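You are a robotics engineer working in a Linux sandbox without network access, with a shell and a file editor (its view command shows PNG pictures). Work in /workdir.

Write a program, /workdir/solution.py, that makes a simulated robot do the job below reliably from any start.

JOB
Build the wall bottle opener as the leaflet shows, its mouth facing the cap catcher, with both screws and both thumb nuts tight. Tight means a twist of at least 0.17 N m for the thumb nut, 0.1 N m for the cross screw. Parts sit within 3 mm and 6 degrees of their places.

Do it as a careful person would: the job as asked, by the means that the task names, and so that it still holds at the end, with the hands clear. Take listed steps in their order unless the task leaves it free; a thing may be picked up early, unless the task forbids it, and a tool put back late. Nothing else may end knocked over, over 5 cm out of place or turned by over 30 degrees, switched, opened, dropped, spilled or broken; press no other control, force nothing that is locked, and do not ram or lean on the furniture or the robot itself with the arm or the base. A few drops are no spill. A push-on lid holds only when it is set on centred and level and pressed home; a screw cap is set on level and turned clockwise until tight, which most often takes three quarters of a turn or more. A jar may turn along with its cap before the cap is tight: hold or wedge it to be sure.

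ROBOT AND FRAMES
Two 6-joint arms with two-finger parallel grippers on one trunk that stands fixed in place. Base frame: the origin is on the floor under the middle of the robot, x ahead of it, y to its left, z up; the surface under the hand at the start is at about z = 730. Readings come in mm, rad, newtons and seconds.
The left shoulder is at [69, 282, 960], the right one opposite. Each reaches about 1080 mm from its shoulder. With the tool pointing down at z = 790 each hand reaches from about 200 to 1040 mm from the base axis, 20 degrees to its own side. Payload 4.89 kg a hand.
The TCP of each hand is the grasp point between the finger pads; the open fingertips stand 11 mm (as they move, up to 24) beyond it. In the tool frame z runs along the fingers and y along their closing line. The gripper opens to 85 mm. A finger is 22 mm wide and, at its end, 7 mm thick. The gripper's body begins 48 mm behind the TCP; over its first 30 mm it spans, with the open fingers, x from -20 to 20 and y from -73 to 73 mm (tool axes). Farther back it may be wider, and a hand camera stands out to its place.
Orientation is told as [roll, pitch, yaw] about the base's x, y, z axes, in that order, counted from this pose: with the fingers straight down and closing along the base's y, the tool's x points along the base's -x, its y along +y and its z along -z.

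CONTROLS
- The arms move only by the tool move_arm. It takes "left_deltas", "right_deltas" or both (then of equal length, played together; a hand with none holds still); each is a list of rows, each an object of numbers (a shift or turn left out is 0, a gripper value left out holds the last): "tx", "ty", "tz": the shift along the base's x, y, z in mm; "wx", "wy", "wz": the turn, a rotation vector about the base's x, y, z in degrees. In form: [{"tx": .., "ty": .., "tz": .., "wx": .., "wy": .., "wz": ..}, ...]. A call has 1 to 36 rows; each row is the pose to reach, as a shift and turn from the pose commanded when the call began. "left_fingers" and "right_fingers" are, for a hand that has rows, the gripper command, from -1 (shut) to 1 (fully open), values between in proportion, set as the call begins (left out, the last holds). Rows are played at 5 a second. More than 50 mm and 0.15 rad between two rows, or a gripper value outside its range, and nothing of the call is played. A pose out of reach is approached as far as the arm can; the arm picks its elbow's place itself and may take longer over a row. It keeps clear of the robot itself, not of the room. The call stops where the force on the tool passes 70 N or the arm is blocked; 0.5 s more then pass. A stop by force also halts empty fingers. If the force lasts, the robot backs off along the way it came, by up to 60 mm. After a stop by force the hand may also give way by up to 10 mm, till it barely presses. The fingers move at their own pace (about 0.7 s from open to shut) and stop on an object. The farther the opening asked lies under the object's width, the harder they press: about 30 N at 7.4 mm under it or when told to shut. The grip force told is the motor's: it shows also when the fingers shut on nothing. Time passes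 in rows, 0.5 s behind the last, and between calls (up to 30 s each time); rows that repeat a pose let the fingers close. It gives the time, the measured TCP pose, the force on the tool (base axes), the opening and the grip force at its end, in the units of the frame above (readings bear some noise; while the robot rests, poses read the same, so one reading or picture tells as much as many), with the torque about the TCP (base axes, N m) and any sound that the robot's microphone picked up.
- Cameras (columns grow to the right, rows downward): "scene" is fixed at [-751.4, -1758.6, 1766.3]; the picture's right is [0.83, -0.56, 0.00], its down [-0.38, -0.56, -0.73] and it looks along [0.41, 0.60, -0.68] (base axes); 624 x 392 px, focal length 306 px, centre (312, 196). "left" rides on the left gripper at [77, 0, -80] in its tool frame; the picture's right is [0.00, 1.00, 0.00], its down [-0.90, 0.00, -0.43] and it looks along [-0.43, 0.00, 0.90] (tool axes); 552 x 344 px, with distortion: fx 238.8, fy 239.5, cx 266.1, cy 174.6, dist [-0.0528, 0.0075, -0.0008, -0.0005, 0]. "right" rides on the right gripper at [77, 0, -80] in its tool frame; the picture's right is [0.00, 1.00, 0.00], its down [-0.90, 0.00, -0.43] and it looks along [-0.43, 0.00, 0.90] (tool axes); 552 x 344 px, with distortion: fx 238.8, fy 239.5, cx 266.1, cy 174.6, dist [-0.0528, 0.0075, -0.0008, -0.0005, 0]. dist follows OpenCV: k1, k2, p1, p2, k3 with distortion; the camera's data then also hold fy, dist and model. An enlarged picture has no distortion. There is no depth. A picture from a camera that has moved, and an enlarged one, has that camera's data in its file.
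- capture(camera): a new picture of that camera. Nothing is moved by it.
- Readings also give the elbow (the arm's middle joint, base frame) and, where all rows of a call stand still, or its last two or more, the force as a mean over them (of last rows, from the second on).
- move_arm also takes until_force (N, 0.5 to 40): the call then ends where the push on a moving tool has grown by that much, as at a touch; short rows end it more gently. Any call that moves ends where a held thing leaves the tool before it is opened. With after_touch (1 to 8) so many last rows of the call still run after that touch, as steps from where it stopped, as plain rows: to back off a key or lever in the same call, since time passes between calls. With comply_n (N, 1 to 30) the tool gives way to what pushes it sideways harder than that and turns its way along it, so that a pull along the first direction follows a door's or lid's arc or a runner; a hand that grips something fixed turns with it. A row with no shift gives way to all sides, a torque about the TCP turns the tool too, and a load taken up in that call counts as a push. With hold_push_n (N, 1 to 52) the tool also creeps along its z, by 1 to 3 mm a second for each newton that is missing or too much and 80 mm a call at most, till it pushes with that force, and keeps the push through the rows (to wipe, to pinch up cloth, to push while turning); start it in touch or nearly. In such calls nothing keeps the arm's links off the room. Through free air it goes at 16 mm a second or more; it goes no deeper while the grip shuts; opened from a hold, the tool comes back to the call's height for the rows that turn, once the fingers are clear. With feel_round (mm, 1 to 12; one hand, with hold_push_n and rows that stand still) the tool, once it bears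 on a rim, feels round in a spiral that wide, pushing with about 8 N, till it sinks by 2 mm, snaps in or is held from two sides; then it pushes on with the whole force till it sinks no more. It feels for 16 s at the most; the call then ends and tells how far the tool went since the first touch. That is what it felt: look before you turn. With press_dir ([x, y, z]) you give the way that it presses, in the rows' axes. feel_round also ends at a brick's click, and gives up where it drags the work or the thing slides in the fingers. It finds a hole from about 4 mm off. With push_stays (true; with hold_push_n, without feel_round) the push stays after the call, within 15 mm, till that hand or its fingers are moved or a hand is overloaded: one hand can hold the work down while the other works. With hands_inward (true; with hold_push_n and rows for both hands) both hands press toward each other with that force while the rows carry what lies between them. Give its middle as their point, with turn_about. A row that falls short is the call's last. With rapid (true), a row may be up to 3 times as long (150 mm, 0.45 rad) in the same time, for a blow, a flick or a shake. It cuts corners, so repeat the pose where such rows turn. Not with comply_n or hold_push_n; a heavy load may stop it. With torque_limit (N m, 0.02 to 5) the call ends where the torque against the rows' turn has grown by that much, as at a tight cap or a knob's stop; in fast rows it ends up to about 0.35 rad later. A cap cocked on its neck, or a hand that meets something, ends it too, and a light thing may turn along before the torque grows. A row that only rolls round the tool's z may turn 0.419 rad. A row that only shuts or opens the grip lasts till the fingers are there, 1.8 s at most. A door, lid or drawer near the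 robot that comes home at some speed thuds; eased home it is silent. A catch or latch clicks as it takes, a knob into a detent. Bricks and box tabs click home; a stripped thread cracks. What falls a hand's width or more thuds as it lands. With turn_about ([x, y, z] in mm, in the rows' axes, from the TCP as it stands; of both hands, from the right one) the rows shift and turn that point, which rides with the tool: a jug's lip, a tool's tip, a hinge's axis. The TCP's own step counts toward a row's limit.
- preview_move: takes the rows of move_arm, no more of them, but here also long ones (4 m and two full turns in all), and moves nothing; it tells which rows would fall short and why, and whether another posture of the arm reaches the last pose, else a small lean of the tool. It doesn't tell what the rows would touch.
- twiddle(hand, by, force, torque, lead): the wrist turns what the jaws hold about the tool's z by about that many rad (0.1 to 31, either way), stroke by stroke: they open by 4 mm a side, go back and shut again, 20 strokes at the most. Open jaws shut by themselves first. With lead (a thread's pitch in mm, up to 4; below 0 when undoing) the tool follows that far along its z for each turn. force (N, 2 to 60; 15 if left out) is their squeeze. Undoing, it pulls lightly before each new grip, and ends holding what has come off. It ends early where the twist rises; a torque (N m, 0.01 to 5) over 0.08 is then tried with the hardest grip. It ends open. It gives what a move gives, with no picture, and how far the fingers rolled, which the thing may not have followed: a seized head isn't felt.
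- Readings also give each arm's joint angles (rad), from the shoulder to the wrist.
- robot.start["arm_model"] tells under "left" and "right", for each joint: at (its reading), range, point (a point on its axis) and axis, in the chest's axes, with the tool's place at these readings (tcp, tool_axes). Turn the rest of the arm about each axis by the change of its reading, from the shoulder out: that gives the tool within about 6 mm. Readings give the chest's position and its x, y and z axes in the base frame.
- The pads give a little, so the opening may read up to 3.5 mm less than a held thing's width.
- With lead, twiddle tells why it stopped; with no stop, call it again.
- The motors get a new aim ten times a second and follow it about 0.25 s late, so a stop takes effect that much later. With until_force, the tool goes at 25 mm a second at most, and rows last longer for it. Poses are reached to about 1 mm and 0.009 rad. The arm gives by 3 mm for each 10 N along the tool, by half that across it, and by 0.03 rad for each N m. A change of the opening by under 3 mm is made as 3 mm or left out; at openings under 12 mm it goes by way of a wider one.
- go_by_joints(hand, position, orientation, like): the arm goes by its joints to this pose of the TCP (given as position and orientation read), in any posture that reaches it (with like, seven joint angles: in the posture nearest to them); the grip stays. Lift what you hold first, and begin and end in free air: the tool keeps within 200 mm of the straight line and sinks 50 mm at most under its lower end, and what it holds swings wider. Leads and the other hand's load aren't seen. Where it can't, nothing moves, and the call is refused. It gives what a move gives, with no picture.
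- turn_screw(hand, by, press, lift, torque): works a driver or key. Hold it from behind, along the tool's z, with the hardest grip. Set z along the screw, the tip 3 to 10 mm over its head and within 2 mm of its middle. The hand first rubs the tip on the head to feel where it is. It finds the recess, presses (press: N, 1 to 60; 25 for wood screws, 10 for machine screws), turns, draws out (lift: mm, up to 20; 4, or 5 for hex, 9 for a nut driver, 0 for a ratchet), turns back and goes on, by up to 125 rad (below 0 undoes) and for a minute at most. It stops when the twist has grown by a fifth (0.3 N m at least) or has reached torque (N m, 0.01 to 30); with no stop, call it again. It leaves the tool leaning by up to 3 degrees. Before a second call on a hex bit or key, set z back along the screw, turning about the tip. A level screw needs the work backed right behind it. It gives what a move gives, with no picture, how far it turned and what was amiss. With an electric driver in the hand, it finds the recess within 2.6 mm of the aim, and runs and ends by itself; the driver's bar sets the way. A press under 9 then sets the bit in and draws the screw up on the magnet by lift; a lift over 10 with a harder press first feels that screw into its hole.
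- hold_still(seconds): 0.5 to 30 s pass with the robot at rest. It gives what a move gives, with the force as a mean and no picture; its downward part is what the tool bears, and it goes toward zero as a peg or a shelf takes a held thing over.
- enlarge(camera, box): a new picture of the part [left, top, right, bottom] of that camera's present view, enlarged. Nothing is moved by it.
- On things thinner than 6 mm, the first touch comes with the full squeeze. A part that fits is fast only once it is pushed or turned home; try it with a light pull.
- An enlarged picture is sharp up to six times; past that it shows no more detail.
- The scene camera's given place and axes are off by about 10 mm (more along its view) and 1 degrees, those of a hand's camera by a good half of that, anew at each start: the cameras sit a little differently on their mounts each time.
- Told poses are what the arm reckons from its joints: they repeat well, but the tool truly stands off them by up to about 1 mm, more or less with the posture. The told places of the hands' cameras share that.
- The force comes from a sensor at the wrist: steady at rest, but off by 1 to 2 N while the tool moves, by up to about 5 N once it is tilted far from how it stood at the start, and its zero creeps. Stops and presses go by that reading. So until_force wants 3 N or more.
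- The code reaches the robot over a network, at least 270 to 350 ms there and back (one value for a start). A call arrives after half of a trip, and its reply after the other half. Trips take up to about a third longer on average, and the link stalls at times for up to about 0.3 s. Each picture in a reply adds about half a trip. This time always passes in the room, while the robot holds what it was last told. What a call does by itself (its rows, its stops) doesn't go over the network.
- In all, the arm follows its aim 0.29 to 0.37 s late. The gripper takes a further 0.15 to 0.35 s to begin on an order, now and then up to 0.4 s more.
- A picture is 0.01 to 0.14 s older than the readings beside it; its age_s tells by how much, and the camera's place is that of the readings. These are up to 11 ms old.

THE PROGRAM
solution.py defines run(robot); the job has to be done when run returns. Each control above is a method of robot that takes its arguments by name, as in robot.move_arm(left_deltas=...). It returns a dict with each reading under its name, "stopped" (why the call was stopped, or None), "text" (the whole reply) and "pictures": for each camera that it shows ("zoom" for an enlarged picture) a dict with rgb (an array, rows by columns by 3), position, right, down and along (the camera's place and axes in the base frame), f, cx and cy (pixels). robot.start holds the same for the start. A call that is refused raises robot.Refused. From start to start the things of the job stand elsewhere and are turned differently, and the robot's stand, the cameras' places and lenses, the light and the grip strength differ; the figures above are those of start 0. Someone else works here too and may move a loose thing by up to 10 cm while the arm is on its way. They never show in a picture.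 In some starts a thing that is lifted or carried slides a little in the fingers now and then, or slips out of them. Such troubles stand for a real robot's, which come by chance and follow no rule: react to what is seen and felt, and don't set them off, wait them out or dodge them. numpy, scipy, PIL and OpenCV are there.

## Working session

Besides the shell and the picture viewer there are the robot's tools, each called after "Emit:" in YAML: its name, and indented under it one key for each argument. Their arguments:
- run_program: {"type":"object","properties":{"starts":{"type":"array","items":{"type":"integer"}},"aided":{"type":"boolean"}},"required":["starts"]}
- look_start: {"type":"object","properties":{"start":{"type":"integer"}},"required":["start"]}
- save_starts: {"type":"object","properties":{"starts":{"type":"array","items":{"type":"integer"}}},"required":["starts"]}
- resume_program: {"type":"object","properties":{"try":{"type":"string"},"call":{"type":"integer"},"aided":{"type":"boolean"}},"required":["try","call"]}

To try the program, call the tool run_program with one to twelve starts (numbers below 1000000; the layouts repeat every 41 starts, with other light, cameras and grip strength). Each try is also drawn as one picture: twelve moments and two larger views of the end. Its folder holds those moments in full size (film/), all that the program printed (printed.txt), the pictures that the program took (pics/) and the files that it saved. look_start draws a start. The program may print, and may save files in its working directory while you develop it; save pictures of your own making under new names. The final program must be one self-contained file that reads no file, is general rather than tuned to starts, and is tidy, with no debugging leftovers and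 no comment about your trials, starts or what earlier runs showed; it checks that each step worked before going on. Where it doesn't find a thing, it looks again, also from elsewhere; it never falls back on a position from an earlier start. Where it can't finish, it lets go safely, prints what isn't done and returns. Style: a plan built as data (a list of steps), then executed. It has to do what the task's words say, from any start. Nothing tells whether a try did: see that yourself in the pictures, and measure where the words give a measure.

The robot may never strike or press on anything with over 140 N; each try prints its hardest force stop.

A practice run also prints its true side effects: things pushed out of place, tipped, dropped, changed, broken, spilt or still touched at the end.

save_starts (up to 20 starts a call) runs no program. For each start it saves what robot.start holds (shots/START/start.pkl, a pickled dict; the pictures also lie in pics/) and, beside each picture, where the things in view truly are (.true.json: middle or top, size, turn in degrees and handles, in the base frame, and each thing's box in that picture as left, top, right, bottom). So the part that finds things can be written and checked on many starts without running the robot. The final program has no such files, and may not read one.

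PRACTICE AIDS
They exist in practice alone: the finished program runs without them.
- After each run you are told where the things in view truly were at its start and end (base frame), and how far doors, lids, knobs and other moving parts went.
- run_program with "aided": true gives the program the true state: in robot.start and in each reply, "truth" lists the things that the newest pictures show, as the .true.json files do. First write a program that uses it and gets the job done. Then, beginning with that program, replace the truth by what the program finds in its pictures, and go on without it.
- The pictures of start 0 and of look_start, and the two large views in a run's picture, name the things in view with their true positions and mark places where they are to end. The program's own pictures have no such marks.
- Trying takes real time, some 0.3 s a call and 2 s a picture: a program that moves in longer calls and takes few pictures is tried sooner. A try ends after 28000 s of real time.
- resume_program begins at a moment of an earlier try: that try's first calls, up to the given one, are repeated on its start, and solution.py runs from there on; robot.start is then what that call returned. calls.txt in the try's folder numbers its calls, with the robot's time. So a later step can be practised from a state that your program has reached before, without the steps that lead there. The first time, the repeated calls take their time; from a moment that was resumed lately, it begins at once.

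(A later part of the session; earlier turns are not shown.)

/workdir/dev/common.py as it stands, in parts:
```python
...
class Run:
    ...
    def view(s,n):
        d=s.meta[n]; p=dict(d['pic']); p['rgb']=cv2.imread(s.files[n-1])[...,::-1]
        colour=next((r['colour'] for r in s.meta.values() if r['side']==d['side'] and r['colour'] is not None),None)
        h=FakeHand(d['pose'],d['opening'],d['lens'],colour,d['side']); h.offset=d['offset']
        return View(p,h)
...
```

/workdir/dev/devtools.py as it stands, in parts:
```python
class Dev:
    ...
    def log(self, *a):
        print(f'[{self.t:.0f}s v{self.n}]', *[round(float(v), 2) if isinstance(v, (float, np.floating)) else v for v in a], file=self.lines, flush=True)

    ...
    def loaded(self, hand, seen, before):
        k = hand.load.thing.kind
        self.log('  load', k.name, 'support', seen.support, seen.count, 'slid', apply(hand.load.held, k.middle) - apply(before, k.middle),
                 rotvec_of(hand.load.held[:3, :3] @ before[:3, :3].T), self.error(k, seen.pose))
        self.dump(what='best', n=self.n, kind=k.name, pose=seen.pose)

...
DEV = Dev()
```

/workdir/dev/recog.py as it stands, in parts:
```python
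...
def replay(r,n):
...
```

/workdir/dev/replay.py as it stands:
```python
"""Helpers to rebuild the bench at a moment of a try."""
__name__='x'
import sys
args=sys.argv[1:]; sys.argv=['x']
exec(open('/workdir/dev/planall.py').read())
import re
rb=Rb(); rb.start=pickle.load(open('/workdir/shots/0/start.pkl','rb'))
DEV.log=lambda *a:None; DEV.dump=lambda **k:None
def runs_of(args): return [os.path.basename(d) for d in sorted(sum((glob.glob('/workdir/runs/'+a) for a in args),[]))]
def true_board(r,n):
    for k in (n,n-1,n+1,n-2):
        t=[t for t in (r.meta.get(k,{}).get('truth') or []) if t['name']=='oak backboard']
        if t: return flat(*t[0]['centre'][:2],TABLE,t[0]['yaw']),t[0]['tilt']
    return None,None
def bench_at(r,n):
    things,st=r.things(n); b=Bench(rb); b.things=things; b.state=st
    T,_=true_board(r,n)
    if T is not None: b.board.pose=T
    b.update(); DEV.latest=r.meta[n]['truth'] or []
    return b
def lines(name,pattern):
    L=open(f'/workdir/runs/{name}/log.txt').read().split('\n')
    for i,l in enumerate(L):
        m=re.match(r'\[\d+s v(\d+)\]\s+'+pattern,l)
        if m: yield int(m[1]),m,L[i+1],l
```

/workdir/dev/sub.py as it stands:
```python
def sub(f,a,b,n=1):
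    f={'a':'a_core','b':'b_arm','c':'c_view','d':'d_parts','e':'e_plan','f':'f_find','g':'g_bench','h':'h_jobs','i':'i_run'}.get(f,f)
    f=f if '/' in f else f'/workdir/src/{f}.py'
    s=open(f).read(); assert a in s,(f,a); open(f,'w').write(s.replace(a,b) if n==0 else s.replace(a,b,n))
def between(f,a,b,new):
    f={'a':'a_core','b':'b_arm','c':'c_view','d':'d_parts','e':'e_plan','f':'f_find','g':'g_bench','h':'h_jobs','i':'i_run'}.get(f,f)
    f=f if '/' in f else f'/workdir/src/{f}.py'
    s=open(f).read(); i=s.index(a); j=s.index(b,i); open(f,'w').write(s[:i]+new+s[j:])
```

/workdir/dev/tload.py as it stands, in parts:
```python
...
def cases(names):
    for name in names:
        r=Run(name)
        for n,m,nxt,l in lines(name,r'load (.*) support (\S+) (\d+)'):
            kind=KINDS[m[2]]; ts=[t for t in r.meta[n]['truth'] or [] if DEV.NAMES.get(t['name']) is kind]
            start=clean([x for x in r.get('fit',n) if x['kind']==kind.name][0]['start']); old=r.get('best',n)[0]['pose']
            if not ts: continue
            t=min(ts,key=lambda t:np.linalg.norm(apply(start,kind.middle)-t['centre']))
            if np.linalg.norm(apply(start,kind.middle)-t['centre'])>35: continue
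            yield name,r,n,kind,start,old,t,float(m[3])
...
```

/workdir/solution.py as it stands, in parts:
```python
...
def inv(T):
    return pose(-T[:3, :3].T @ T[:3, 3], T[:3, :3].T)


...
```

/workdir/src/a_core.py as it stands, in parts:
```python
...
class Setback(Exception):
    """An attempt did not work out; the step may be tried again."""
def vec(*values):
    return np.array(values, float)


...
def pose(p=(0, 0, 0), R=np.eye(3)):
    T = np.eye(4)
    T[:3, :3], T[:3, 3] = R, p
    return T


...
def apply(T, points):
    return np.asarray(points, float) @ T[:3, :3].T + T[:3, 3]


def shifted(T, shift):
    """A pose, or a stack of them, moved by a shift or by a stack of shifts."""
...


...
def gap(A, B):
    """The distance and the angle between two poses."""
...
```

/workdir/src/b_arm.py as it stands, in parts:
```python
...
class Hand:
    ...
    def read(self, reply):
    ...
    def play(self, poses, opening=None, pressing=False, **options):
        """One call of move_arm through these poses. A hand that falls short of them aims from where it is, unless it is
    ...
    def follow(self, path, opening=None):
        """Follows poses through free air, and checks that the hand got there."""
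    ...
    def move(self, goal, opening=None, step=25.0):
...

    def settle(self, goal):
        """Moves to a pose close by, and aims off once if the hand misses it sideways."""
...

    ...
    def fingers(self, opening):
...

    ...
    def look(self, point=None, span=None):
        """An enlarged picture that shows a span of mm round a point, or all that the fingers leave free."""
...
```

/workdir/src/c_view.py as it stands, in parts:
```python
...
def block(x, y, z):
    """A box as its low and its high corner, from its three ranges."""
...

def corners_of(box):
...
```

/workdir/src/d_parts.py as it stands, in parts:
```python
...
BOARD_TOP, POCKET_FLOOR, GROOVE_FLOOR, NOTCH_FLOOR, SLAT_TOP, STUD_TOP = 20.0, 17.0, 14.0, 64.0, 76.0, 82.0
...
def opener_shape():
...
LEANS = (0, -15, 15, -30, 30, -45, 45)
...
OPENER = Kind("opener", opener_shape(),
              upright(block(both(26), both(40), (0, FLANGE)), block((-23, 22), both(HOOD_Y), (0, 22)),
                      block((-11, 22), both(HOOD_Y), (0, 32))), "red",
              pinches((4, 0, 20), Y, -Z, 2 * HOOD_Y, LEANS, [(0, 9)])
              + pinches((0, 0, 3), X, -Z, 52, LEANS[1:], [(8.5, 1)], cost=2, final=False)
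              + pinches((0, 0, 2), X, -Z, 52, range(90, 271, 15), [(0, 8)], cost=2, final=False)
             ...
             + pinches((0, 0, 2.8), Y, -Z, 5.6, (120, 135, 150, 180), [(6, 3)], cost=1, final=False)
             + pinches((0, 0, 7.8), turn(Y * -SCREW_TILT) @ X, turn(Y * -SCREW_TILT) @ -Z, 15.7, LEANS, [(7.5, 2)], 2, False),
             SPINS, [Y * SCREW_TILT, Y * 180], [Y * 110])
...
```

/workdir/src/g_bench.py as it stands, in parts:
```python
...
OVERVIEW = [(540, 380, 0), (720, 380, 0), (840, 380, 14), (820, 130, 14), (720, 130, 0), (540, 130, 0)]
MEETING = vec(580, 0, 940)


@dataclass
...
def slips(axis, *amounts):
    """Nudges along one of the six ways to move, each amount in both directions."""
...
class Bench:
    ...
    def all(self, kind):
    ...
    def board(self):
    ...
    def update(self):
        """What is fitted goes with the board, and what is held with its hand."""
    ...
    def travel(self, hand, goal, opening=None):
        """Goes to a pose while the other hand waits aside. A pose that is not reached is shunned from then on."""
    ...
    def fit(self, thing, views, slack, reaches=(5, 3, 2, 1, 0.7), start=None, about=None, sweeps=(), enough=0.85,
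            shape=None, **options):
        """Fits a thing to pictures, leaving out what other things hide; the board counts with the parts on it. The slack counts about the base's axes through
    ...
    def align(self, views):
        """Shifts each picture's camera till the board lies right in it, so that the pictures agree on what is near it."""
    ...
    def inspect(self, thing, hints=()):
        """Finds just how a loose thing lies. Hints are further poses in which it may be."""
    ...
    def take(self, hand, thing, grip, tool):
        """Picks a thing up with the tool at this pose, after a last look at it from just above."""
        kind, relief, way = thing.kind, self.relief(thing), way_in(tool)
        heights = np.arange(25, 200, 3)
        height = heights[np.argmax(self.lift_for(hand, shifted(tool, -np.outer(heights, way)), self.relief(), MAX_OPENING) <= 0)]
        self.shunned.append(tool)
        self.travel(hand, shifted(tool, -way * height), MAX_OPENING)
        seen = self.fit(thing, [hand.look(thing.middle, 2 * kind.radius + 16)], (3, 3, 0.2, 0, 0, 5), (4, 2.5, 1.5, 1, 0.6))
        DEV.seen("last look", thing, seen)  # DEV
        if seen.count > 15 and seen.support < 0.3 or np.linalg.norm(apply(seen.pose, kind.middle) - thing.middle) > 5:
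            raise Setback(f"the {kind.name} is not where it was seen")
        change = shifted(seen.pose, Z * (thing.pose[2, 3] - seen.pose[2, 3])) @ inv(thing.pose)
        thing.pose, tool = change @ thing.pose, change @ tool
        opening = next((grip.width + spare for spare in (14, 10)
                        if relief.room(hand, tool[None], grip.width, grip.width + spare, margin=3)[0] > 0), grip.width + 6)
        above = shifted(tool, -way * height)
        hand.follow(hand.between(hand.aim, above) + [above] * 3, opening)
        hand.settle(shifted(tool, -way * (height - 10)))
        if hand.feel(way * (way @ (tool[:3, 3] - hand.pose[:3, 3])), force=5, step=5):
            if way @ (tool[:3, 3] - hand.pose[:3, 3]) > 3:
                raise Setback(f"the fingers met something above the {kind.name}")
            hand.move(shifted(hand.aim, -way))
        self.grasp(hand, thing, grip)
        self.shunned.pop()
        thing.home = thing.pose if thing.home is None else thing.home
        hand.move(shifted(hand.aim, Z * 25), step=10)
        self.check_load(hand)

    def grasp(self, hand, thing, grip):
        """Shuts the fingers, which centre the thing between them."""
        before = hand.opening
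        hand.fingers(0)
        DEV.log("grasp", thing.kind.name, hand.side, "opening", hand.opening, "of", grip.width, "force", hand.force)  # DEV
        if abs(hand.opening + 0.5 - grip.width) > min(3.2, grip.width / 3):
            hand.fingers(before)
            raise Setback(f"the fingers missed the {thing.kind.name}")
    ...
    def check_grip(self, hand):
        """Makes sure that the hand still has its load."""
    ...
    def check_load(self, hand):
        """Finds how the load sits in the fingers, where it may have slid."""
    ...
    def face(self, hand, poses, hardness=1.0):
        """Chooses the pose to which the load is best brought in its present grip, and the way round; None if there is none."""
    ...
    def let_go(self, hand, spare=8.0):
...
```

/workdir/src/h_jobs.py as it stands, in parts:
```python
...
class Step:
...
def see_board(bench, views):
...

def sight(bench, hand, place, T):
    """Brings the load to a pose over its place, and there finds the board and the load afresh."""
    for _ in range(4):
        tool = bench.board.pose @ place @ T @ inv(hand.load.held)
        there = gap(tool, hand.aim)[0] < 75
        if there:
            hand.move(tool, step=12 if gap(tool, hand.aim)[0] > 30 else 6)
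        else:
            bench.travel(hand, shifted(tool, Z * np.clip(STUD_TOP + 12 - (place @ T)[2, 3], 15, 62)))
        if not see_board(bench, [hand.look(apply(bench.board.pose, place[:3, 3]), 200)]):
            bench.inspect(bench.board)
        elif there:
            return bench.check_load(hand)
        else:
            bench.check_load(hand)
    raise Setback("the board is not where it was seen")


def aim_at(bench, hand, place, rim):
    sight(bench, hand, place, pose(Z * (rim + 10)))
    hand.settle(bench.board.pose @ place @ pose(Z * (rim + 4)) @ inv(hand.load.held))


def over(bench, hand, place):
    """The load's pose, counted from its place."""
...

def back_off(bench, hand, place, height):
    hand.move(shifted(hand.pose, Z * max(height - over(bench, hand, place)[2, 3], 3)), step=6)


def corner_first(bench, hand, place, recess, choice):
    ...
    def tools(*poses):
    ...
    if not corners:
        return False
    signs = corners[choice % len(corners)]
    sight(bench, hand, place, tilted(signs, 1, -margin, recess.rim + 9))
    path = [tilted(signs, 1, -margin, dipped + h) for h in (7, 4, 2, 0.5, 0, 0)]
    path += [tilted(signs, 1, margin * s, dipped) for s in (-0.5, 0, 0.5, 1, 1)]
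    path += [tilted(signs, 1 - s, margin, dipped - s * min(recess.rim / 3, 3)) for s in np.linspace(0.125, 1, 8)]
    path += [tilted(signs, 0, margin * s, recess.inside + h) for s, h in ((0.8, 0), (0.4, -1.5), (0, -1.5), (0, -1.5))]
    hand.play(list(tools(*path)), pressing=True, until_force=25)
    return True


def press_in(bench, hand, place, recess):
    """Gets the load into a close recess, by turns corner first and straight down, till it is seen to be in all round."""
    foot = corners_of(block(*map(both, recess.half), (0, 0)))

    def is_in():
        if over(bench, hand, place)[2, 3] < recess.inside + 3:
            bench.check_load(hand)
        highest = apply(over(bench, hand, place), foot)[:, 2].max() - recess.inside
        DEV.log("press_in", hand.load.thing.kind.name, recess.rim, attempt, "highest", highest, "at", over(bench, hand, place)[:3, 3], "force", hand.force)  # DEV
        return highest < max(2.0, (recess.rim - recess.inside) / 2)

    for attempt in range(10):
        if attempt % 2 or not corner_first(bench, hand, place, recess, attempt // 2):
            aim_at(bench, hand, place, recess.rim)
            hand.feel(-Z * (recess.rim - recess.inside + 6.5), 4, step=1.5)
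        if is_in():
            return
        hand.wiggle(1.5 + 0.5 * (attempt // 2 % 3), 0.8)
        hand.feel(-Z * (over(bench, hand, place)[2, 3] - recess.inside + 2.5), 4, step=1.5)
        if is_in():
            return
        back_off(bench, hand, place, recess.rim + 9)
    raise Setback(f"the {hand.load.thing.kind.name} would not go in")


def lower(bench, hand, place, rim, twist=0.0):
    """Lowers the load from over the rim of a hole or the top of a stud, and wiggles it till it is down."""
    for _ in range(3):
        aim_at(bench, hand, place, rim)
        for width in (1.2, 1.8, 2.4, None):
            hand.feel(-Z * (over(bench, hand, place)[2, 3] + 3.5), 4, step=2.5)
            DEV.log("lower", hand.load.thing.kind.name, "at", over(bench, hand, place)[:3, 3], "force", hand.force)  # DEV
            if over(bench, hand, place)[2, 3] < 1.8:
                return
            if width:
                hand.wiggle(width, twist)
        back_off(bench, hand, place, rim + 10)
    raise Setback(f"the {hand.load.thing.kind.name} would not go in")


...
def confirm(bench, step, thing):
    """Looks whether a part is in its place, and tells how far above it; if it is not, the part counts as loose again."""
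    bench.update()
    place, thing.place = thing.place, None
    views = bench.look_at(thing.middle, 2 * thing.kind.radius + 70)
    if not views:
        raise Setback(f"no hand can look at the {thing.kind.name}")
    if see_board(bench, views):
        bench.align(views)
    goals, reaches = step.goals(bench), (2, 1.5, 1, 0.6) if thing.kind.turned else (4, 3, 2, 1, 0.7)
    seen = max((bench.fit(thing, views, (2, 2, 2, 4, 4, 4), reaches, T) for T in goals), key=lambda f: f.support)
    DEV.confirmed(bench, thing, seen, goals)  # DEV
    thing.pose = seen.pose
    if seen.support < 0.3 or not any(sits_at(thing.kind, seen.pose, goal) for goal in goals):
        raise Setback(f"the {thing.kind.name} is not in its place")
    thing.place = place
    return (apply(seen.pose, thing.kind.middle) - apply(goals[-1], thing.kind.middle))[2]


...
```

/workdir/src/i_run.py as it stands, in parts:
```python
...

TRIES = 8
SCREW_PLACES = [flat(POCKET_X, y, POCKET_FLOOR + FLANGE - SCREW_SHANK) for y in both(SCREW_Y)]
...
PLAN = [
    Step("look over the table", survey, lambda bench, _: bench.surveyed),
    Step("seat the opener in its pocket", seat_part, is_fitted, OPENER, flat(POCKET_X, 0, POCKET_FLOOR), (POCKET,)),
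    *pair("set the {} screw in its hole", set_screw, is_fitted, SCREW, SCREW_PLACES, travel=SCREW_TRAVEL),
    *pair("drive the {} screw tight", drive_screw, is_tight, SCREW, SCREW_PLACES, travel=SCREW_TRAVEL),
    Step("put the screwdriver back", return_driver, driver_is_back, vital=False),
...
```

```bash
cd /workdir && sed -i "s/if not ts: continue/if not ts or kind is DRIVER: continue/" dev/tload.py && (python3 dev/tload.py run '022*' > /tmp/a.txt & python3 dev/tload.py run '024*' > /tmp/b.txt; wait; cat /tmp/a.txt /tmp/b.txt)
```

```text
screw 022 41 47 old 0.65 [0.5 5.6] new 0.65 149 [0.5 5.6] 
screw 022 41 49 old 0.74 [0.1 5.3] new 0.74 151 [0.1 5.3] 
opener 022 46 69 old 0.62 [2.8 0.8] new 0.67 137 [3.2 0.1] 
screw 022 58 94 old 0.66 [2.9 1.8] new 0.67 149 [2.9 1.8] 
screw 022 67 49 old 0.68 [ 2.9 30. ] new 0.83 102 [ 2.9 28.6] 
bottom panel 022 69 154 old 0.76 [7.3 2.7] new 0.76 56 [7.3 2.8] 
bottom panel 022 69 156 old 0.81 [7.3 2. ] new 0.81 56 [7.3 2. ] 
bottom panel 022 69 158 old 0.84 [7.3 2.2] new 0.84 57 [7.3 2.2] 
bottom panel 022 69 159 old 0.78 [5.5 6.8] new 0.78 57 [5.5 6.8] 
bottom panel 022 69 160 old 0.72 [4.9 6.8] new 0.72 60 [4.9 6.8] 
bottom panel 022 69 162 old 0.79 [5.6 1.1] new 0.79 60 [5.6 1.1] 
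bottom panel 022 69 166 old 0.81 [4.6 0.6] new 0.61 79 [3.4 0.3] 
bottom panel 022 69 167 old 0.92 [4.1 0.8] new 0.92 61 [4.1 0.8] 
opener 116 sup [0.59 0.68 0.82] old bad 0 new bad 1 t 0.02
screw 90 sup [0.6  0.65 0.78] old bad 4 new bad 4 t 0.03
side panel 62 sup [0.6  0.69 0.81] old bad 0 new bad 0 t 0.02
bottom panel 49 sup [0.71 0.79 0.95] old bad 8 new bad 8 t 0.02
slat 32 sup [0.87 0.89 0.96] old bad 0 new bad 0 t 0.02
thumb nut 38 sup [0.57 0.74 0.77] old bad 0 new bad 0 t 0.04
opener 024 103 86 old 0.89 [3.4 0.7] new 0.89 140 [3.4 0.7] 
opener 024 103 90 old 0.84 [2.9 1.2] new 0.84 140 [2.9 1.2] 
screw 024 103 97 old 0.62 [3.2 1. ] new 0.62 136 [3.2 1. ] 
screw 024 103 103 old 0.66 [3.  0.9] new 0.66 130 [3.  0.9] 
bottom panel 024 110 130 old 0.69 [4.2 6.8] new 0.69 58 [4.2 6.9] 
slat 024 110 193 old 0.57 [15.9  2.1] new 0.72 86 [5.7 7.5] 
slat 024 110 195 old 0.57 [15.5  1.9] new 0.64 82 [5.4 6.8] 
slat 024 110 197 old 0.59 [16.8  1.7] new 0.71 82 [6.4 6.6] 
slat 024 110 199 old 0.56 [16.2  1.5] new 0.65 83 [5.4 6.5] 
screw 024 46 37 old 0.84 [1.  5.8] new 0.85 133 [1.1 5.8] 
slat 024 50 149 old 0.88 [1.8 0.1] new 0.55 114 [3.4 1.6] 
slat 024 50 164 old 0.36 [8.2 7.1] new 0.34 113 [9.1 6.9] 
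screw 024 55 63 old 0.73 [3.6 0.9] new 0.73 146 [3.6 0.9] 
screw 024 61 82 old 0.76 [2.9 1.2] new 0.76 133 [2.9 1.2] 
bottom panel 024 61 188 old 0.88 [3.  0.4] new 0.88 59 [2.9 0.4] 
bottom panel 024 61 190 old 0.95 [3.3 0.7] new 0.95 59 [3.3 0.6] 
bottom panel 024 61 191 old 0.88 [3.4 0.4] new 0.88 45 [3.5 0.4] 
bottom panel 024 61 193 old 0.9 [3.3 0.4] new 0.9 29 [3.3 0.4] 
bottom panel 024 61 196 old 0.97 [3.  0.2] new 0.97 31 [2.9 0.3] 
bottom panel 024 61 200 old 1.0 [3.3 0.6] new 0.9 29 [3.3 0.6] 
screw 024 66 54 old 0.61 [4.6 8.4] new 0.63 134 [4.6 8.4] 
bottom panel 024 66 137 old 0.91 [3.1 3.1] new 0.91 55 [3.1 3.1] 
bottom panel 024 66 139 old 0.78 [3.1 2.7] new 0.78 55 [3.1 2.7] 
bottom panel 024 66 141 old 0.85 [3.  2.4] new 0.85 55 [3.  2.4] 
slat 024 66 164 old 0.03 [30.3  1.3] new 0.03 98 [30.3  1.3] 
slat 024 66 166 old 0.02 [29.2  0.9] new 0.19 135 [11. 24.] 
bottom panel 024 67 143 old 0.88 [6.4 0.7] new 0.72 59 [2.9 2.9] 
bottom panel 024 67 159 old 0.82 [5.5 3. ] new 0.92 59 [3.3 2.3] 
side panel 024 73 112 old 0.56 [5.8 0.4] new 0.56 128 [5.8 0.4] 
side panel 024 73 114 old 0.66 [5.6 0.4] new 0.66 128 [5.6 0.4] 
side panel 024 73 116 old 0.6 [6.6 2. ] new 0.61 126 [6.6 2. ] 
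side panel 024 73 118 old 0.63 [7.1 2.3] new 0.61 128 [7.1 2.2] 
side panel 024 73 120 old 0.61 [5.1 0. ] new 0.61 128 [5.1 0. ] 
side panel 024 73 122 old 0.7 [7.3 2.1] new 0.69 131 [7.3 2.1] 
side panel 024 73 124 old 0.72 [6.8 0.6] new 0.72 131 [6.8 0.6] 
side panel 024 73 126 old 0.71 [6.5 0.8] new 0.7 132 [6.5 0.8] 
side panel 024 73 128 old 0.58 [7.1 1.7] new 0.58 129 [7.1 1.7] 
side panel 024 73 130 old 0.63 [6.7 1.8] new 0.63 131 [6.7 1.8] 
side panel 024 73 132 old 0.65 [5.7 1.2] new 0.65 121 [5.7 1.2] 
side panel 024 73 138 old 0.77 [1.8 0.4] new 0.67 115 [3.  0.4] 
side panel 024 73 143 old 0.57 [7.5 0.5] new 0.6 128 [6.7 0.5] 
side panel 024 73 145 old 0.68 [5.4 0.4] new 0.67 128 [6.4 0.3] 
side panel 024 73 147 old 0.65 [4.5 0.5] new 0.64 128 [6.6 0.7] 
side panel 024 73 149 old 0.77 [4.2 0.9] new 0.61 126 [5.3 0.7] 
slat 024 94 152 old 0.54 [5.7 9.5] new 0.51 106 [5.8 9.5] 
slat 024 94 154 old 0.64 [2.6 5.7] new 0.7 95 [1.5 6.1] 
slat 024 94 156 old 0.32 [ 7.1 26.9] new 0.56 106 [ 9.2 24.8] 
opener 49 sup [0.67 0.72 0.81] old bad 2 new bad 2 t 0.02
screw 92 sup [0.63 0.68 0.79] old bad 6 new bad 6 t 0.04
side panel 116 sup [0.6  0.65 0.79] old bad 18 new bad 16 t 0.02
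bottom panel 88 sup [0.71 0.84 0.95] old bad 20 new bad 12 t 0.02
slat 97 sup [0.33 0.7  0.92] old bad 13 new bad 11 t 0.04
thumb nut 65 sup [0.71 0.72 0.77] old bad 0 new bad 0 t 0.03
```

```bash
cd /workdir && cat > /tmp/e.py <<'EOF'
exec(open('/workdir/dev/sub.py').read())
between('g','    def check_load(self, hand):','    def face(self',
'''    def check_load(self, hand):
        """Finds how the load sits in the fingers, where it may have slid or turned."""
        self.check_grip(hand)
        load, kind, pads = hand.load, hand.load.thing.kind, hand.pads
        views = [hand.look(load.thing.middle, 2 * kind.radius + 10)]
        seen = self.fit(load.thing, views, (0.5, 0.5, 0.3, 0.5, 1, 0.5), (1, 0.7, 0.5, 0.5), about=pads)
        slides, turns = kind.radius * vec(0.05, 0.1, 0.17, 0.25, 0.35, 0.47), (4, 8, 13, 19, 26, 34)
        sweeps = [slips(4, *turns) + slips(0, *slides) + slips(2, *slides[:4]),
                  slips(4, *turns[:3]) + slips(0, *slides[:3]) + slips(2, *slides[:3])]
        slid = self.fit(load.thing, views, (2, 0.5, 2, 0.7, 4, 0.7), (3, 2, 1.5, 1, 0.6, 0.5), about=pads, enough=0.8,
                        sweeps=sweeps * (seen.support < (0.6 if kind.turned else 0.8)))
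        if slid.support > seen.support + 0.1 and slid.count > 0.7 * seen.count:
            seen = slid
        before = load.held  # DEV
        load.held = inv(hand.pose) @ seen.pose
        DEV.loaded(hand, seen, before)  # DEV
        self.update()

''')
EOF
python3 /tmp/e.py; cat dev/sub.py; (python3 dev/tload.py run '022*' > /tmp/a.txt & python3 dev/tload.py run '024*' > /tmp/b.txt; wait; cat /tmp/a.txt /tmp/b.txt | grep -v -E "^screw 02|024 61|022 69|103")
```

```text
def sub(f,a,b,n=1):
    f={'a':'a_core','b':'b_arm','c':'c_view','d':'d_parts','e':'e_plan','f':'f_find','g':'g_bench','h':'h_jobs','i':'i_run'}.get(f,f)
    f=f if '/' in f else f'/workdir/src/{f}.py'
    s=open(f).read(); assert a in s,(f,a); open(f,'w').write(s.replace(a,b) if n==0 else s.replace(a,b,n))
def between(f,a,b,new):
    f={'a':'a_core','b':'b_arm','c':'c_view','d':'d_parts','e':'e_plan','f':'f_find','g':'g_bench','h':'h_jobs','i':'i_run'}.get(f,f)
    f=f if '/' in f else f'/workdir/src/{f}.py'
    s=open(f).read(); i=s.index(a); j=s.index(b,i); open(f,'w').write(s[:i]+new+s[j:])
thumb nut 022 43 170 old 0.48 [0.9 0.8] new 0.62 170 [ 5.9 37.8] 
bottom panel 022 61 207 old 0.74 [1.3 0.1] new 0.95 21 [3.4 0.1] 
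opener 116 sup [0.66 0.74 0.84] old bad 0 new bad 0 t 0.17
screw 90 sup [0.59 0.66 0.77] old bad 4 new bad 3 t 0.05
side panel 62 sup [0.66 0.75 0.82] old bad 0 new bad 0 t 0.21
bottom panel 49 sup [0.81 0.86 0.95] old bad 8 new bad 9 t 0.03
slat 32 sup [0.87 0.89 0.96] old bad 0 new bad 0 t 0.02
thumb nut 38 sup [0.62 0.74 0.77] old bad 0 new bad 1 t 0.06
slat 024 110 193 old 0.57 [15.9  2.1] new 0.81 83 [3.7 4.4] 
slat 024 110 197 old 0.59 [16.8  1.7] new 0.84 83 [3.  2.4] 
bottom panel 024 66 137 old 0.91 [3.1 3.1] new 0.91 55 [3.1 3.1] 
bottom panel 024 66 139 old 0.78 [3.1 2.7] new 0.78 55 [3.1 2.7] 
bottom panel 024 66 141 old 0.85 [3.  2.4] new 0.85 55 [3.  2.4] 
slat 024 66 164 old 0.03 [30.3  1.3] new 0.25 116 [ 8.3 28.9] 
bottom panel 024 67 159 old 0.82 [5.5 3. ] new 0.92 59 [3.3 2.3] 
side panel 024 73 138 old 0.77 [1.8 0.4] new 0.67 115 [3.  0.4] 
slat 024 94 152 old 0.54 [5.7 9.5] new 0.87 100 [1.3 8. ] 
slat 024 94 156 old 0.32 [ 7.1 26.9] new 0.61 84 [ 7.7 21.7] 
opener 49 sup [0.68 0.73 0.81] old bad 2 new bad 2 t 0.25
screw 92 sup [0.64 0.68 0.79] old bad 6 new bad 8 t 0.06
side panel 116 sup [0.67 0.71 0.81] old bad 18 new bad 2 t 0.2
bottom panel 88 sup [0.78 0.84 0.95] old bad 20 new bad 10 t 0.03
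slat 97 sup [0.79 0.85 0.92] old bad 13 new bad 5 t 0.06
thumb nut 65 sup [0.71 0.72 0.77] old bad 0 new bad 0 t 0.05
```

```bash
cd /workdir && cat > /tmp/e.py <<'EOF'
exec(open('/workdir/dev/sub.py').read())
sub('g','if slid.support > seen.support + 0.1 and','if slid.support > seen.support + (0.18 if kind.turned else 0.1) and')
EOF
python3 /tmp/e.py; cat dev/tconfirm.py | head -30; grep -h "confirm opener" runs/024*/log.txt | sed -E 's/\[ +/[/g; s/ +/ /g' | cut -c1-150; grep -h "confirm thumb" runs/024*/log.txt | sed -E 's/\[ +/[/g; s/ +/ /g' | cut -c1-150 | head -30
```

```text
exec(open('/workdir/dev/replay.py').read())
out={}
for name in runs_of(args[1:]):
    r=Run(name)
    for n,m,nxt,l in lines(name,r'confirm (.*) support (\S+) \d+ off \[(.*?)\]'):
        kind=KINDS[m[2]]
        if args[0]!='all' and kind.name.split()[0] not in args[0].split(','): continue
        b=bench_at(r,n); st=b.state; things=b.things
        old=[x for x in r.get('best',n) if x['kind']==kind.name][0]['pose']
        ts=[t for t in DEV.latest if DEV.NAMES.get(t['name']) is kind]
        step=min((s for s in PLAN if s.kind is kind),key=lambda s:np.linalg.norm((b.board.pose@s.place-old)[:3,3]))
        th=b.fitted(kind,step.place) or (things[st['index']] if 'index' in st and things[st['index']].kind is kind else next(t for t in b.all(kind) if t.place is None))
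        th.place=shifted(step.place,Z*step.travel); th.pose=old; th.lost=False
        goal=apply(step.goals(b)[-1],kind.middle); t=min(ts,key=lambda t:np.linalg.norm(goal-t['centre'])) if ts else None
        views=[r.view(n-1),r.view(n)]; b.look_at=lambda *a:views
        res={}; DEV.confirmed=lambda bench,thing,seen,goals:res.update(seen=seen,goals=goals); DEV.seen=lambda tag,thing,seen:res.update(board=seen)
        try: confirm(b,step,th); ok=''
        except Setback: ok='FAIL'
        seen=res['seen']; T=nearest_twin(kind,seen.pose,res['goals'][-1]); off=apply(seen.pose,kind.middle)-apply(T,kind.middle); rot=rotvec_of(seen.pose[:3,:3]@T[:3,:3].T)
        true=(t['centre']-goal).round() if t else None
        out.setdefault(kind.name,[]).append((seen.support,*np.abs(off-(0,0,true[2] if t else 0)),np.linalg.norm(rot)))
        if ok or 'SETBACK' in nxt or abs(off[2]-(true[2] if t else 0))>2.2:
            print(kind.name.ljust(12),name[-3:],n,'was',np.array(m[4].split(),float).round(1),'SB'*('SETBACK' in nxt),'| true',true,t and t['tilt'],'| new',off.round(1),rot.round(1),round(seen.support,2),'board',round(res['board'].support,2),ok,flush=True)
for k,v in out.items(): print(k,len(v),'support',np.percentile(np.array(v)[:,0],[0,10,50]),'|off| med',np.median(np.array(v)[:,1:],0),'p90',np.percentile(np.array(v)[:,1:],90,axis=0))
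[408s v93] confirm opener support 0.74 419 off [0.61 0.55 1.63] [-0.35 0.53 -0. ] err [2.4 2.2 1.4] yaw 0 tilt 1/0
[159s v33] confirm opener support 0.82 409 off [-0.78 0.47 1.65] [-0.44 -1.71 0.02] err [0.1 0.6 1.7] yaw 0 tilt 2/0
[166s v33] confirm opener support 0.75 429 off [-0.59 0.17 1.85] [0.86 -0.78 -0.07] err [0.6 0.7 1.6] yaw -0 tilt 1/0
[163s v33] confirm opener support 0.8 406 off [-0.12 0.55 2.33] [-0.6 0.81 -0.07] err [0.7 -0.4 2.3] yaw -0 tilt 1/0
[173s v33] confirm opener support 0.81 443 off [-0.36 -0.27 1.35] [0.05 0.53 0.01] err [0.2 -0.6 1.6] yaw 0 tilt 1/0
[172s v33] confirm opener support 0.82 460 off [0.52 0.29 1.41] [-0.74 0.52 -0.31] err [-0.1 0.6 1.3] yaw -1 tilt 1/0
[167s v33] confirm opener support 0.81 420 off [-0.37 0.24 2.43] [-0.45 0.34 -0.11] err [0.8 -0.7 2.3] yaw -0 tilt 1/0
[153s v33] confirm opener support 0.86 460 off [-0.91 -0.09 1.16] [0.99 -0.8 -0.02] err [-0.9 -0.2 1.4] yaw 0 tilt 1/0
[172s v33] confirm opener support 0.81 404 off [-0.58 -0.37 1.74] [0.73 -1.32 0.14] err [-0.1 0.1 1.5] yaw 1 tilt 2/0
[162s v33] confirm opener support 0.73 420 off [0.64 0.58 1.09] [-0.57 0.7 -0.01] err [-0.7 0.8 1. ] yaw 0 tilt 1/0
[257s v43] confirm opener support 0.76 427 off [-0.01 0.46 1.38] [-0.43 0.59 0.05] err [-0.1 0.2 1.5] yaw 0 tilt 1/0
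[158s v33] confirm opener support 0.77 406 off [-0.58 -0.15 1.13] [-0.13 -1.24 0.24] err [-0.2 -0.5 0.7] yaw 1 tilt 1/0
[2124s v242] confirm thumb nut support 0.57 430 off [-0.31 -0.15 -0.47] [-0.38 -0.51 0. ] err [0.2 0.6 -0.3] yaw 17 tilt 1/0
[2307s v252] confirm thumb nut support 0.6 429 off [-0.31 -0.03 -0.28] [0.64 -0.25 0. ] err [0.3 0.7 0. ] yaw -73 tilt 1/0
[1535s v180] confirm thumb nut support 0.72 429 off [0.02 0.1 0.48] [-0.26 -0.49 -0. ] err [1.1 0.8 0.8] yaw -3 tilt 1/0
[1735s v190] confirm thumb nut support 0.66 428 off [0.12 -0.47 0.69] [-2.59 -1.02 -0. ] err [1.1 -0.1 0.8] yaw 27 tilt 3/0
[1652s v194] confirm thumb nut support 0.75 426 off [0.04 0.01 0.05] [-1.84 0.22 -0. ] err [-0.1 -0. 0.1] yaw 34 tilt 2/0
[1865s v204] confirm thumb nut support 0.76 429 off [1.22 0.03 -0.26] [1.03 -0.13 0. ] err [-0.5 0.3 0. ] yaw -4 tilt 1/0
[1746s v193] confirm thumb nut support 0.63 432 off [-1.38 0.51 6.53] [2.44 0.81 0. ] err [-3.5 1.6 8.5] yaw -64 tilt 3/0
[1758s v195] confirm thumb nut support 0.64 428 off [2.73 -0.75 0.09] [-0.63 -2.05 0. ] err [0.6 0.3 2.1] yaw -64 tilt 2/0
[1784s v198] confirm thumb nut support 0.54 428 off [7.92 -4.65 -0.24] [-4.51 -0.38 -0. ] err [-0.3 -0. 4.4] yaw -64 tilt 5/0
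[1902s v248] confirm thumb nut support 0.28 434 off [0.1 0.49 1.75] [4.3 1.1 -0. ] err [10. -2.4 -2.1] yaw 74 tilt 4/90
[2168s v262] confirm thumb nut support 0.66 430 off [0.24 -0.06 -0.26] [-0.45 -0.85 -0. ] err [0.4 0.8 1.3] yaw -30 tilt 1/0
[2411s v276] confirm thumb nut support 0.56 428 off [0.75 -0.26 -1.08] [-1.58 -5.73 -0. ] err [1.3 -0.5 -0.3] yaw -74 tilt 6/0
[1636s v200] confirm thumb nut support 0.69 429 off [-0.05 0.13 0.98] [-2.26 -0.83 -0. ] err [0.3 -0.1 1.2] yaw -22 tilt 2/0
[1848s v214] confirm thumb nut support 0.76 430 off [-0.01 0.14 0.6 ] [1.38 0.03 0. ] err [-0.1 0.3 0.9] yaw -75 tilt 1/0
[1889s v217] confirm thumb nut support 0.84 430 off [0.06 0.26 0.67] [0.58 0.3 -0. ] err [0.4 0.4 1.4] yaw -61 tilt 1/0
[2095s v227] confirm thumb nut support 0.6 428 off [-0.55 -0.07 0.68] [-3.54 -3. 0. ] err [0. 0.7 1.3] yaw -50 tilt 5/0
[2508s v300] confirm thumb nut support 0.51 430 off [0.29 0.07 0.72] [-0.79 1.08 -0. ] err [-0.3 -0.7 0.8] yaw -50 tilt 1/0
[2718s v310] confirm thumb nut support 0.65 431 off [0.07 0.08 -0.2 ] [-0.33 -1.27 -0. ] err [-0.1 0.2 0.5] yaw 12 tilt 1/0
[1699s v201] confirm thumb nut support 0.62 428 off [0.55 -0.01 -0.54] [2.08 -5.2 -0. ] err [1. 0.1 -0.1] yaw -85 tilt 6/0
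[1814s v217] confirm thumb nut support 0.1 430 off [-16.9 1.64 16.45] [-0.76 -4.34 0. ] err [56.9 -5.6 16.8] yaw -86 tilt 4/0
```

```bash
cd /workdir && cat > /tmp/t.py <<'EOF'
exec(open('/workdir/dev/replay.py').read())
r=Run('024_start50')
for n in (20,33,max(r.meta)):
    for t in r.meta[n]['truth'] or []:
        if t['name'] in ('cast opener','cross screw','oak backboard'): print(n,{k:v for k,v in t.items() if k!='box'})
# per-edge residuals of the opener at its true place
from collections import defaultdict
rows=[]
for name in runs_of(['024*','022*']):
    r=Run(name)
    for n,m,nxt,l in lines(name,r'confirm opener'):
        b=bench_at(r,n); views=[r.view(n-1),r.view(n)]; DEV.seen=lambda *a:None
        th=b.all(OPENER)[0]; th.place=None; th.pose=b.board.pose@PLAN[1].place
        if not see_board(b,views): continue
        b.align(views); T=b.board.pose@PLAN[1].place
        out=[]
        for part in ('flange','hood'):
            s=opener_shape(); keep=(s.rows[:,0,2]<=4.01)==(part=='flange'); s.rows=s.rows[keep]
            f=b.fit(th,views,(2,2,3,0,0,2),(4,3,2,1,0.7),T,shape=s); out+= [(inv(T)@f.pose)[:3,3].round(1),round(f.support,2)]
        print(name,*out)
        break
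EOF
python3 /tmp/t.py
```

```text
20 {'name': 'oak backboard', 'centre': [614.0, 72.0, 771.0], 'size': [300.0, 130.0, 82.0], 'yaw': 170.0, 'tilt': 0, 'foot_top_z': [730.0, 812.0]}
20 {'name': 'cast opener', 'centre': [731.0, 236.0, 746.0], 'size': [52.0, 80.0, 33.0], 'yaw': 39.0, 'tilt': 0, 'foot_top_z': [730.0, 763.0]}
20 {'name': 'cross screw', 'centre': [606.0, 314.0, 734.0], 'size': [11.0, 11.0, 15.0], 'yaw': -178.0, 'tilt': 74, 'foot_top_z': [727.0, 742.0]}
33 {'name': 'oak backboard', 'centre': [616.0, 71.0, 771.0], 'size': [300.0, 130.0, 82.0], 'yaw': 170.0, 'tilt': 0, 'foot_top_z': [730.0, 812.0]}
33 {'name': 'cast opener', 'centre': [689.0, 58.0, 763.0], 'size': [52.0, 80.0, 33.0], 'yaw': 170.0, 'tilt': 0, 'foot_top_z': [747.0, 780.0]}
33 {'name': 'cross screw', 'centre': [606.0, 314.0, 734.0], 'size': [11.0, 11.0, 15.0], 'yaw': -178.0, 'tilt': 74, 'foot_top_z': [727.0, 742.0]}
204 {'name': 'oak backboard', 'centre': [614.0, 70.0, 771.0], 'size': [300.0, 130.0, 82.0], 'yaw': 171.0, 'tilt': 0, 'foot_top_z': [730.0, 812.0]}
204 {'name': 'cast opener', 'centre': [688.0, 58.0, 763.0], 'size': [52.0, 80.0, 33.0], 'yaw': 171.0, 'tilt': 0, 'foot_top_z': [747.0, 780.0]}
204 {'name': 'cross screw', 'centre': [693.0, 88.0, 748.0], 'size': [11.0, 11.0, 15.0], 'yaw': -126.0, 'tilt': 0, 'foot_top_z': [741.0, 756.0]}
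022_start41 [0.6 0.1 1.1] 0.98 [0.4 0.1 0.4] 0.66
022_start43 [ 0.4 -0.3  1.5] 0.8 [ 0.3 -0.4  1. ] 0.61
022_start46 [-0.2 -0.5  0.7] 0.91 [-0.7 -0.2  1.9] 0.66
022_start50 [ 0.4 -0.3  2.5] 0.84 [0.3 0.1 0.7] 0.74
022_start55 [ 0.5 -0.2  1.2] 0.88 [-0.2 -0.4 -0.3] 0.77
022_start58 [-0.2  0.6  3.1] 0.82 [ 0.7  0.7 -0.4] 0.71
022_start61 [-0.5 -0.5  0.4] 0.89 [-0.5 -0.4  0.3] 0.73
022_start66 [ 0.4 -0.1  2.9] 0.78 [0.1 0.5 1.4] 0.79
022_start67 [0.3 0.3 1.2] 0.96 [0.2 0.9 1. ] 0.73
022_start69 [0.1 0.2 2.1] 0.91 [ 0.1 -0.2 -0.1] 0.76
022_start73 [-0.1  0.1  2.3] 0.89 [-0.9  0.1  2.2] 0.72
022_start78 [0.5 0.3 1.4] 0.74 [0.5 0.2 0.5] 0.69
024_start103 [-0.5  0.5  2.5] 0.88 [-0.4  0.4  0. ] 0.67
024_start110 [-0.4  0.2  2. ] 0.82 [-0.3  0.2 -0.3] 0.69
024_start46 [0.4 0.4 2. ] 0.84 [-0.6  0.6 -0.3] 0.74
024_start50 [ 0.5 -0.3  2.6] 0.82 [ 0.2 -0.6  1.1] 0.81
024_start55 [0.5 0.3 1.3] 0.89 [-0.2  0.2  0.1] 0.79
024_start61 [ 0.  -0.4  1.6] 0.88 [ 0.1 -0.6  0.4] 0.79
024_start66 [ 0.4 -0.3  2.7] 0.81 [ 0.1 -0.3  1.5] 0.82
024_start67 [0.6 0.4 1.2] 0.88 [0.5 1.1 0.9] 0.72
024_start73 [-0.3  0.2  2.4] 0.87 [-1.   0.1  2.1] 0.79
024_start75 [-0.3  0.5  2.5] 0.81 [-0.4  0.6 -0.1] 0.54
024_start84 [ 0.3 -0.3  1.6] 0.76 [-0.2 -0.5  1.2] 0.67
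024_start94 [-0.2 -0.2  1.3] 0.71 [-0.8 -0.1  1.6] 0.74
```

```bash
cd /workdir && cat > /tmp/e.py <<'EOF'
exec(open('/workdir/dev/sub.py').read())
# lift check
sub('g','''        hand.follow(hand.between(hand.aim, above) + [above] * 3, opening)
        hand.settle(''','''        hand.follow(hand.between(hand.aim, above) + [above] * 3, opening)
        empty = hand.force
        hand.settle(''')
sub('g','''        self.grasp(hand, thing, grip)
        self.shunned.pop()
        thing.home = thing.pose if thing.home is None else thing.home
        hand.move(shifted(hand.aim, Z * 25), step=10)
        self.check_load(hand)
''','''        self.grasp(hand, thing, grip)
        thing.home = thing.pose if thing.home is None else thing.home
        foot = hand.aim
        hand.follow([shifted(foot, Z * h) for h in (2, 4, 6, 6, 6, 6)])
        DEV.log("weight", kind.name, empty - hand.force)  # DEV
        if (empty - hand.force)[2] > HEAVIEST:
            hand.move(foot, step=2)
            self.let_go(hand)
            raise Setback(f"the {kind.name} is caught on something")
        self.shunned.pop()
        hand.move(shifted(foot, Z * 25), step=10)
        self.check_load(hand)
''')
sub('g','MEETING = vec(580, 0, 940)\n','MEETING = vec(580, 0, 940)\nHEAVIEST = 4.0\n')
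# sight
between('h','def sight(','def aim_at(','''def sight(bench, hand, place, T):
    """Brings the load to a pose over its place, till the board and the load are both seen there as expected."""
    for _ in range(6):
        held = hand.load.held
        tool = bench.board.pose @ place @ T @ inv(held)
        distance, angle = gap(tool, hand.aim)
        there = distance < 75 and angle < 40
        if there:
            hand.move(tool, step=12 if distance > 30 else 6)
        else:
            bench.travel(hand, shifted(tool, Z * np.clip(STUD_TOP + 12 - (place @ T)[2, 3], 15, 62)))
        if not see_board(bench, [hand.look(apply(bench.board.pose, place[:3, 3]), 200)]):
            bench.inspect(bench.board)
            continue
        bench.check_load(hand)
        if max(gap(held, hand.load.held)) > 5 and bench.face(hand, [bench.board.pose @ place], hardness=2) is None:
            raise Setback(f"the {hand.load.thing.kind.name} sits badly in the fingers")
        distance, angle = gap(bench.board.pose @ place @ T @ inv(hand.load.held), hand.aim)
        if there and distance < 8 and angle < 6:
            return
    raise Setback("the board or the load keeps moving")


''')
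sub('h','''def back_off(''','''def highest(bench, hand, place, height=0.0):
    """How far the load's highest corner is above a height over its place. Close to that the load is looked at, for it may
    have tilted in the fingers."""
    if over(bench, hand, place)[2, 3] < height + 3:
        bench.check_load(hand)
    corners = hand.load.thing.kind.corners
    return (apply(over(bench, hand, place), corners) - corners)[:, 2].max() - height


def back_off(''')
sub('h','''    hand.play(list(tools(*path)), pressing=True, until_force=25)''','''    path = list(tools(*path))
    hand.play(hand.between(hand.aim, path[0], 6, 4) + path[1:], pressing=True, until_force=25)''')
between('h','''    foot = corners_of(block(*map(both, recess.half), (0, 0)))''','''    for attempt in range(10):''','''    def is_in():
        top = highest(bench, hand, place, recess.inside)
        DEV.log("press_in", hand.load.thing.kind.name, recess.rim, attempt, "highest", top, "at", over(bench, hand, place)[:3, 3], "force", hand.force)  # DEV
        return top < max(2.0, (recess.rim - recess.inside) / 2)

''')
sub('h','''            if over(bench, hand, place)[2, 3] < 1.8:
                return''','''            if over(bench, hand, place)[2, 3] < 1.8 and (hand.load.thing.kind.turned or highest(bench, hand, place) < 3.2):
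                return''')
sub('h','if seen.support < 0.3 or not any(sits_at','if seen.support < (0.3 if thing.kind.turned else 0.5) or not any(sits_at')
sub('d','15.7, LEANS, [(7.5, 2)], 2, False)','15.7, LEANS, [(7.5, 2)], 4, False)')
sub('i','TRIES = 8','TRIES = 12')
EOF
python3 /tmp/e.py; cat dev/planall.py; grep -h "lower slat" runs/024*/log.txt | sed -E 's/\[ +/[/g; s/ +/ /g' | awk '{print $8}' | tr -d ']' | sort -n | tr '\n' ' '
```

```text
exec(open('/workdir/dev/common.py').read()); os.chdir('/tmp'); exec(open('/workdir/dev/devtools.py').read()); os.chdir('/workdir')
import json
class Rb: pass
TR=pickle.load(open('dev/truth9.pkl','rb'))
def bench_of(k):
    r=Rb(); r.start=pickle.load(open(f'shots/{k}/start.pkl','rb'))
    b=Bench(r); DEV.truth={}
    for f in glob.glob(f'shots/{k}/pics/*.true.json'):
        tr=json.load(open(f)); DEV.note(dict(truth=tr if isinstance(tr,list) else tr['things']))
    DEV.note(dict(truth=TR.get(k,[]))); b.things=DEV.things()
    return b
def route(b,th,finish):
    """simulates fetch"""
    kind=th.kind; txt=''
    for _ in range(5):
        relief=b.relief(th); stops=b.stops(kind)
        leg=next_leg(relief,b.hands,th,finish(relief),stops)
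        r=b.blocker(th,leg is None)
        if r: txt+=f'(aside {r.kind.name})'; r.pose=r.kind.lying(turn(r.kind.rests[0]),*b.free_spots(r.kind)[0]); continue
        if leg is None:
            axis=np.eye(3)[np.ptp(kind.corners,axis=0).argmax()]
            cost,start,shift=min((rake(b.relief(),relief,h,th,a,40) for a in apply(th.pose,kind.middle+np.outer((0,-.7,.7),axis)*kind.radius) for h in b.hands),key=lambda o:o[0])
            if np.isinf(cost): return txt+f'FAIL{np.round(th.middle)}'
            txt+='(shove)'; th.pose=shifted(th.pose,shift-5*unit(shift)); continue
        a=angle_between(leg.tool[:3,2],-Z)
        txt+=f"{leg.hand.side[0]}{a:.0f}"+('' if leg.stop is None else '*')
        if leg.stop is None: return txt
        th.pose=next(t for s,t in stops if s is leg.stop)
    return txt+'LOOP'
def near(b,point,distance):
    hand=min(b.hands,key=lambda h:np.linalg.norm(apply(b.board.pose,point)-h.base))
    cost,start,shift=min((rake(b.relief(),b.relief(b.board),hand,b.board,a,distance) for a in apply(b.board.pose,[point+X*x for x in (0,-25,25,-50,50)])),key=lambda o:o[0])
    if np.isinf(cost): return '(BOARDFAIL)'
    b.board.pose=shifted(b.board.pose,shift-5*unit(shift)); b.update()
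    return f'(board{cost:.1f})'
if __name__=='__main__':
  rng=np.random.default_rng(int(os.environ.get('SEED',0)))
  for k in (map(int,sys.argv[1:]) if sys.argv[1:] else range(41)):
    b=bench_of(k)
    for t in b.things:
        if t.kind in (SCREW,NUT): t.pose=pose(t.middle,turn(Z*rng.uniform(0,360)))@pose(-t.middle)@t.pose
    out=[]; t0=time.time()
    for step in PLAN:
        if step.do is return_driver and b.all(DRIVER):
            d=b.all(DRIVER)[0]; home=d.pose; txt=''
            for least in (8,2,2,None):
                spares=np.array([[driving_spare(b,b.other(h))] for h in b.hands])
                if least and spares.max()<least: txt+=near(b,X*POCKET_X,min(18-spares.max(),35))
            costs=np.where(spares>=0,np.maximum(24-spares,0)/4,np.inf)+DRIVER.unfit
            out.append(f'drv{spares.ravel()[::-1]}:'+txt+route(b,d,lambda _:costs)); d.pose=home
        if step.kind is None or step.do is drive_screw: continue
        kind=step.kind
        th=min((t for t in b.all(kind) if t.place is None),key=lambda t:t.middle[0],default=None)
        if th is None: continue
        finish=lambda relief:hold_costs(relief,b.hands,step.goals(b)[0],kind,hardness=2)[0]+kind.unfit
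        r=''
        for _ in range(3):
            if np.isinf(finish(b.relief(th))).all(): r+=near(b,step.place[:3,3],18)
        r+=route(b,th,finish)
        if '(' in r or 'FAIL' in r or r.count('*')>1: out.append(kind.name[:3]+':'+r)
        th.place=step.place
    out=[o for o in out if '(' in o or 'FAIL' in o or o.count('*')>1]
    if out: print(k,*out,flush=True)
-2.55 -1.03 -0.91 -0.59 -0.55 -0.5 -0.38 -0.37 -0.34 -0.24 -0.23 -0.19 -0.03 0. 0.08 0.2 0.33 0.45 0.59 0.64 0.67 0.97 1.52 2.34 3.47 4.61 4.81 4.97 4.97 5. 5.01 5.01 5.01 5.01 5.03 5.04 5.06 5.08 5.14 5.21 5.27 5.29 5.35 5.47 5.58 5.76 5.77 5.8 5.85 6.27 6.74 6.77 8.03 11.71 11.79 11.79 11.88 12.62 12.62 12.7 12.88 12.96 13.06 13.38 13.48 13.54 13.59 15.32 16.69 16.79 16.79 17.09 17.09 17.09 17.17 17.29 17.8 18.12 18.12 18.13 18.22 19.62 19.77 19.77 19.86 19.86 
```

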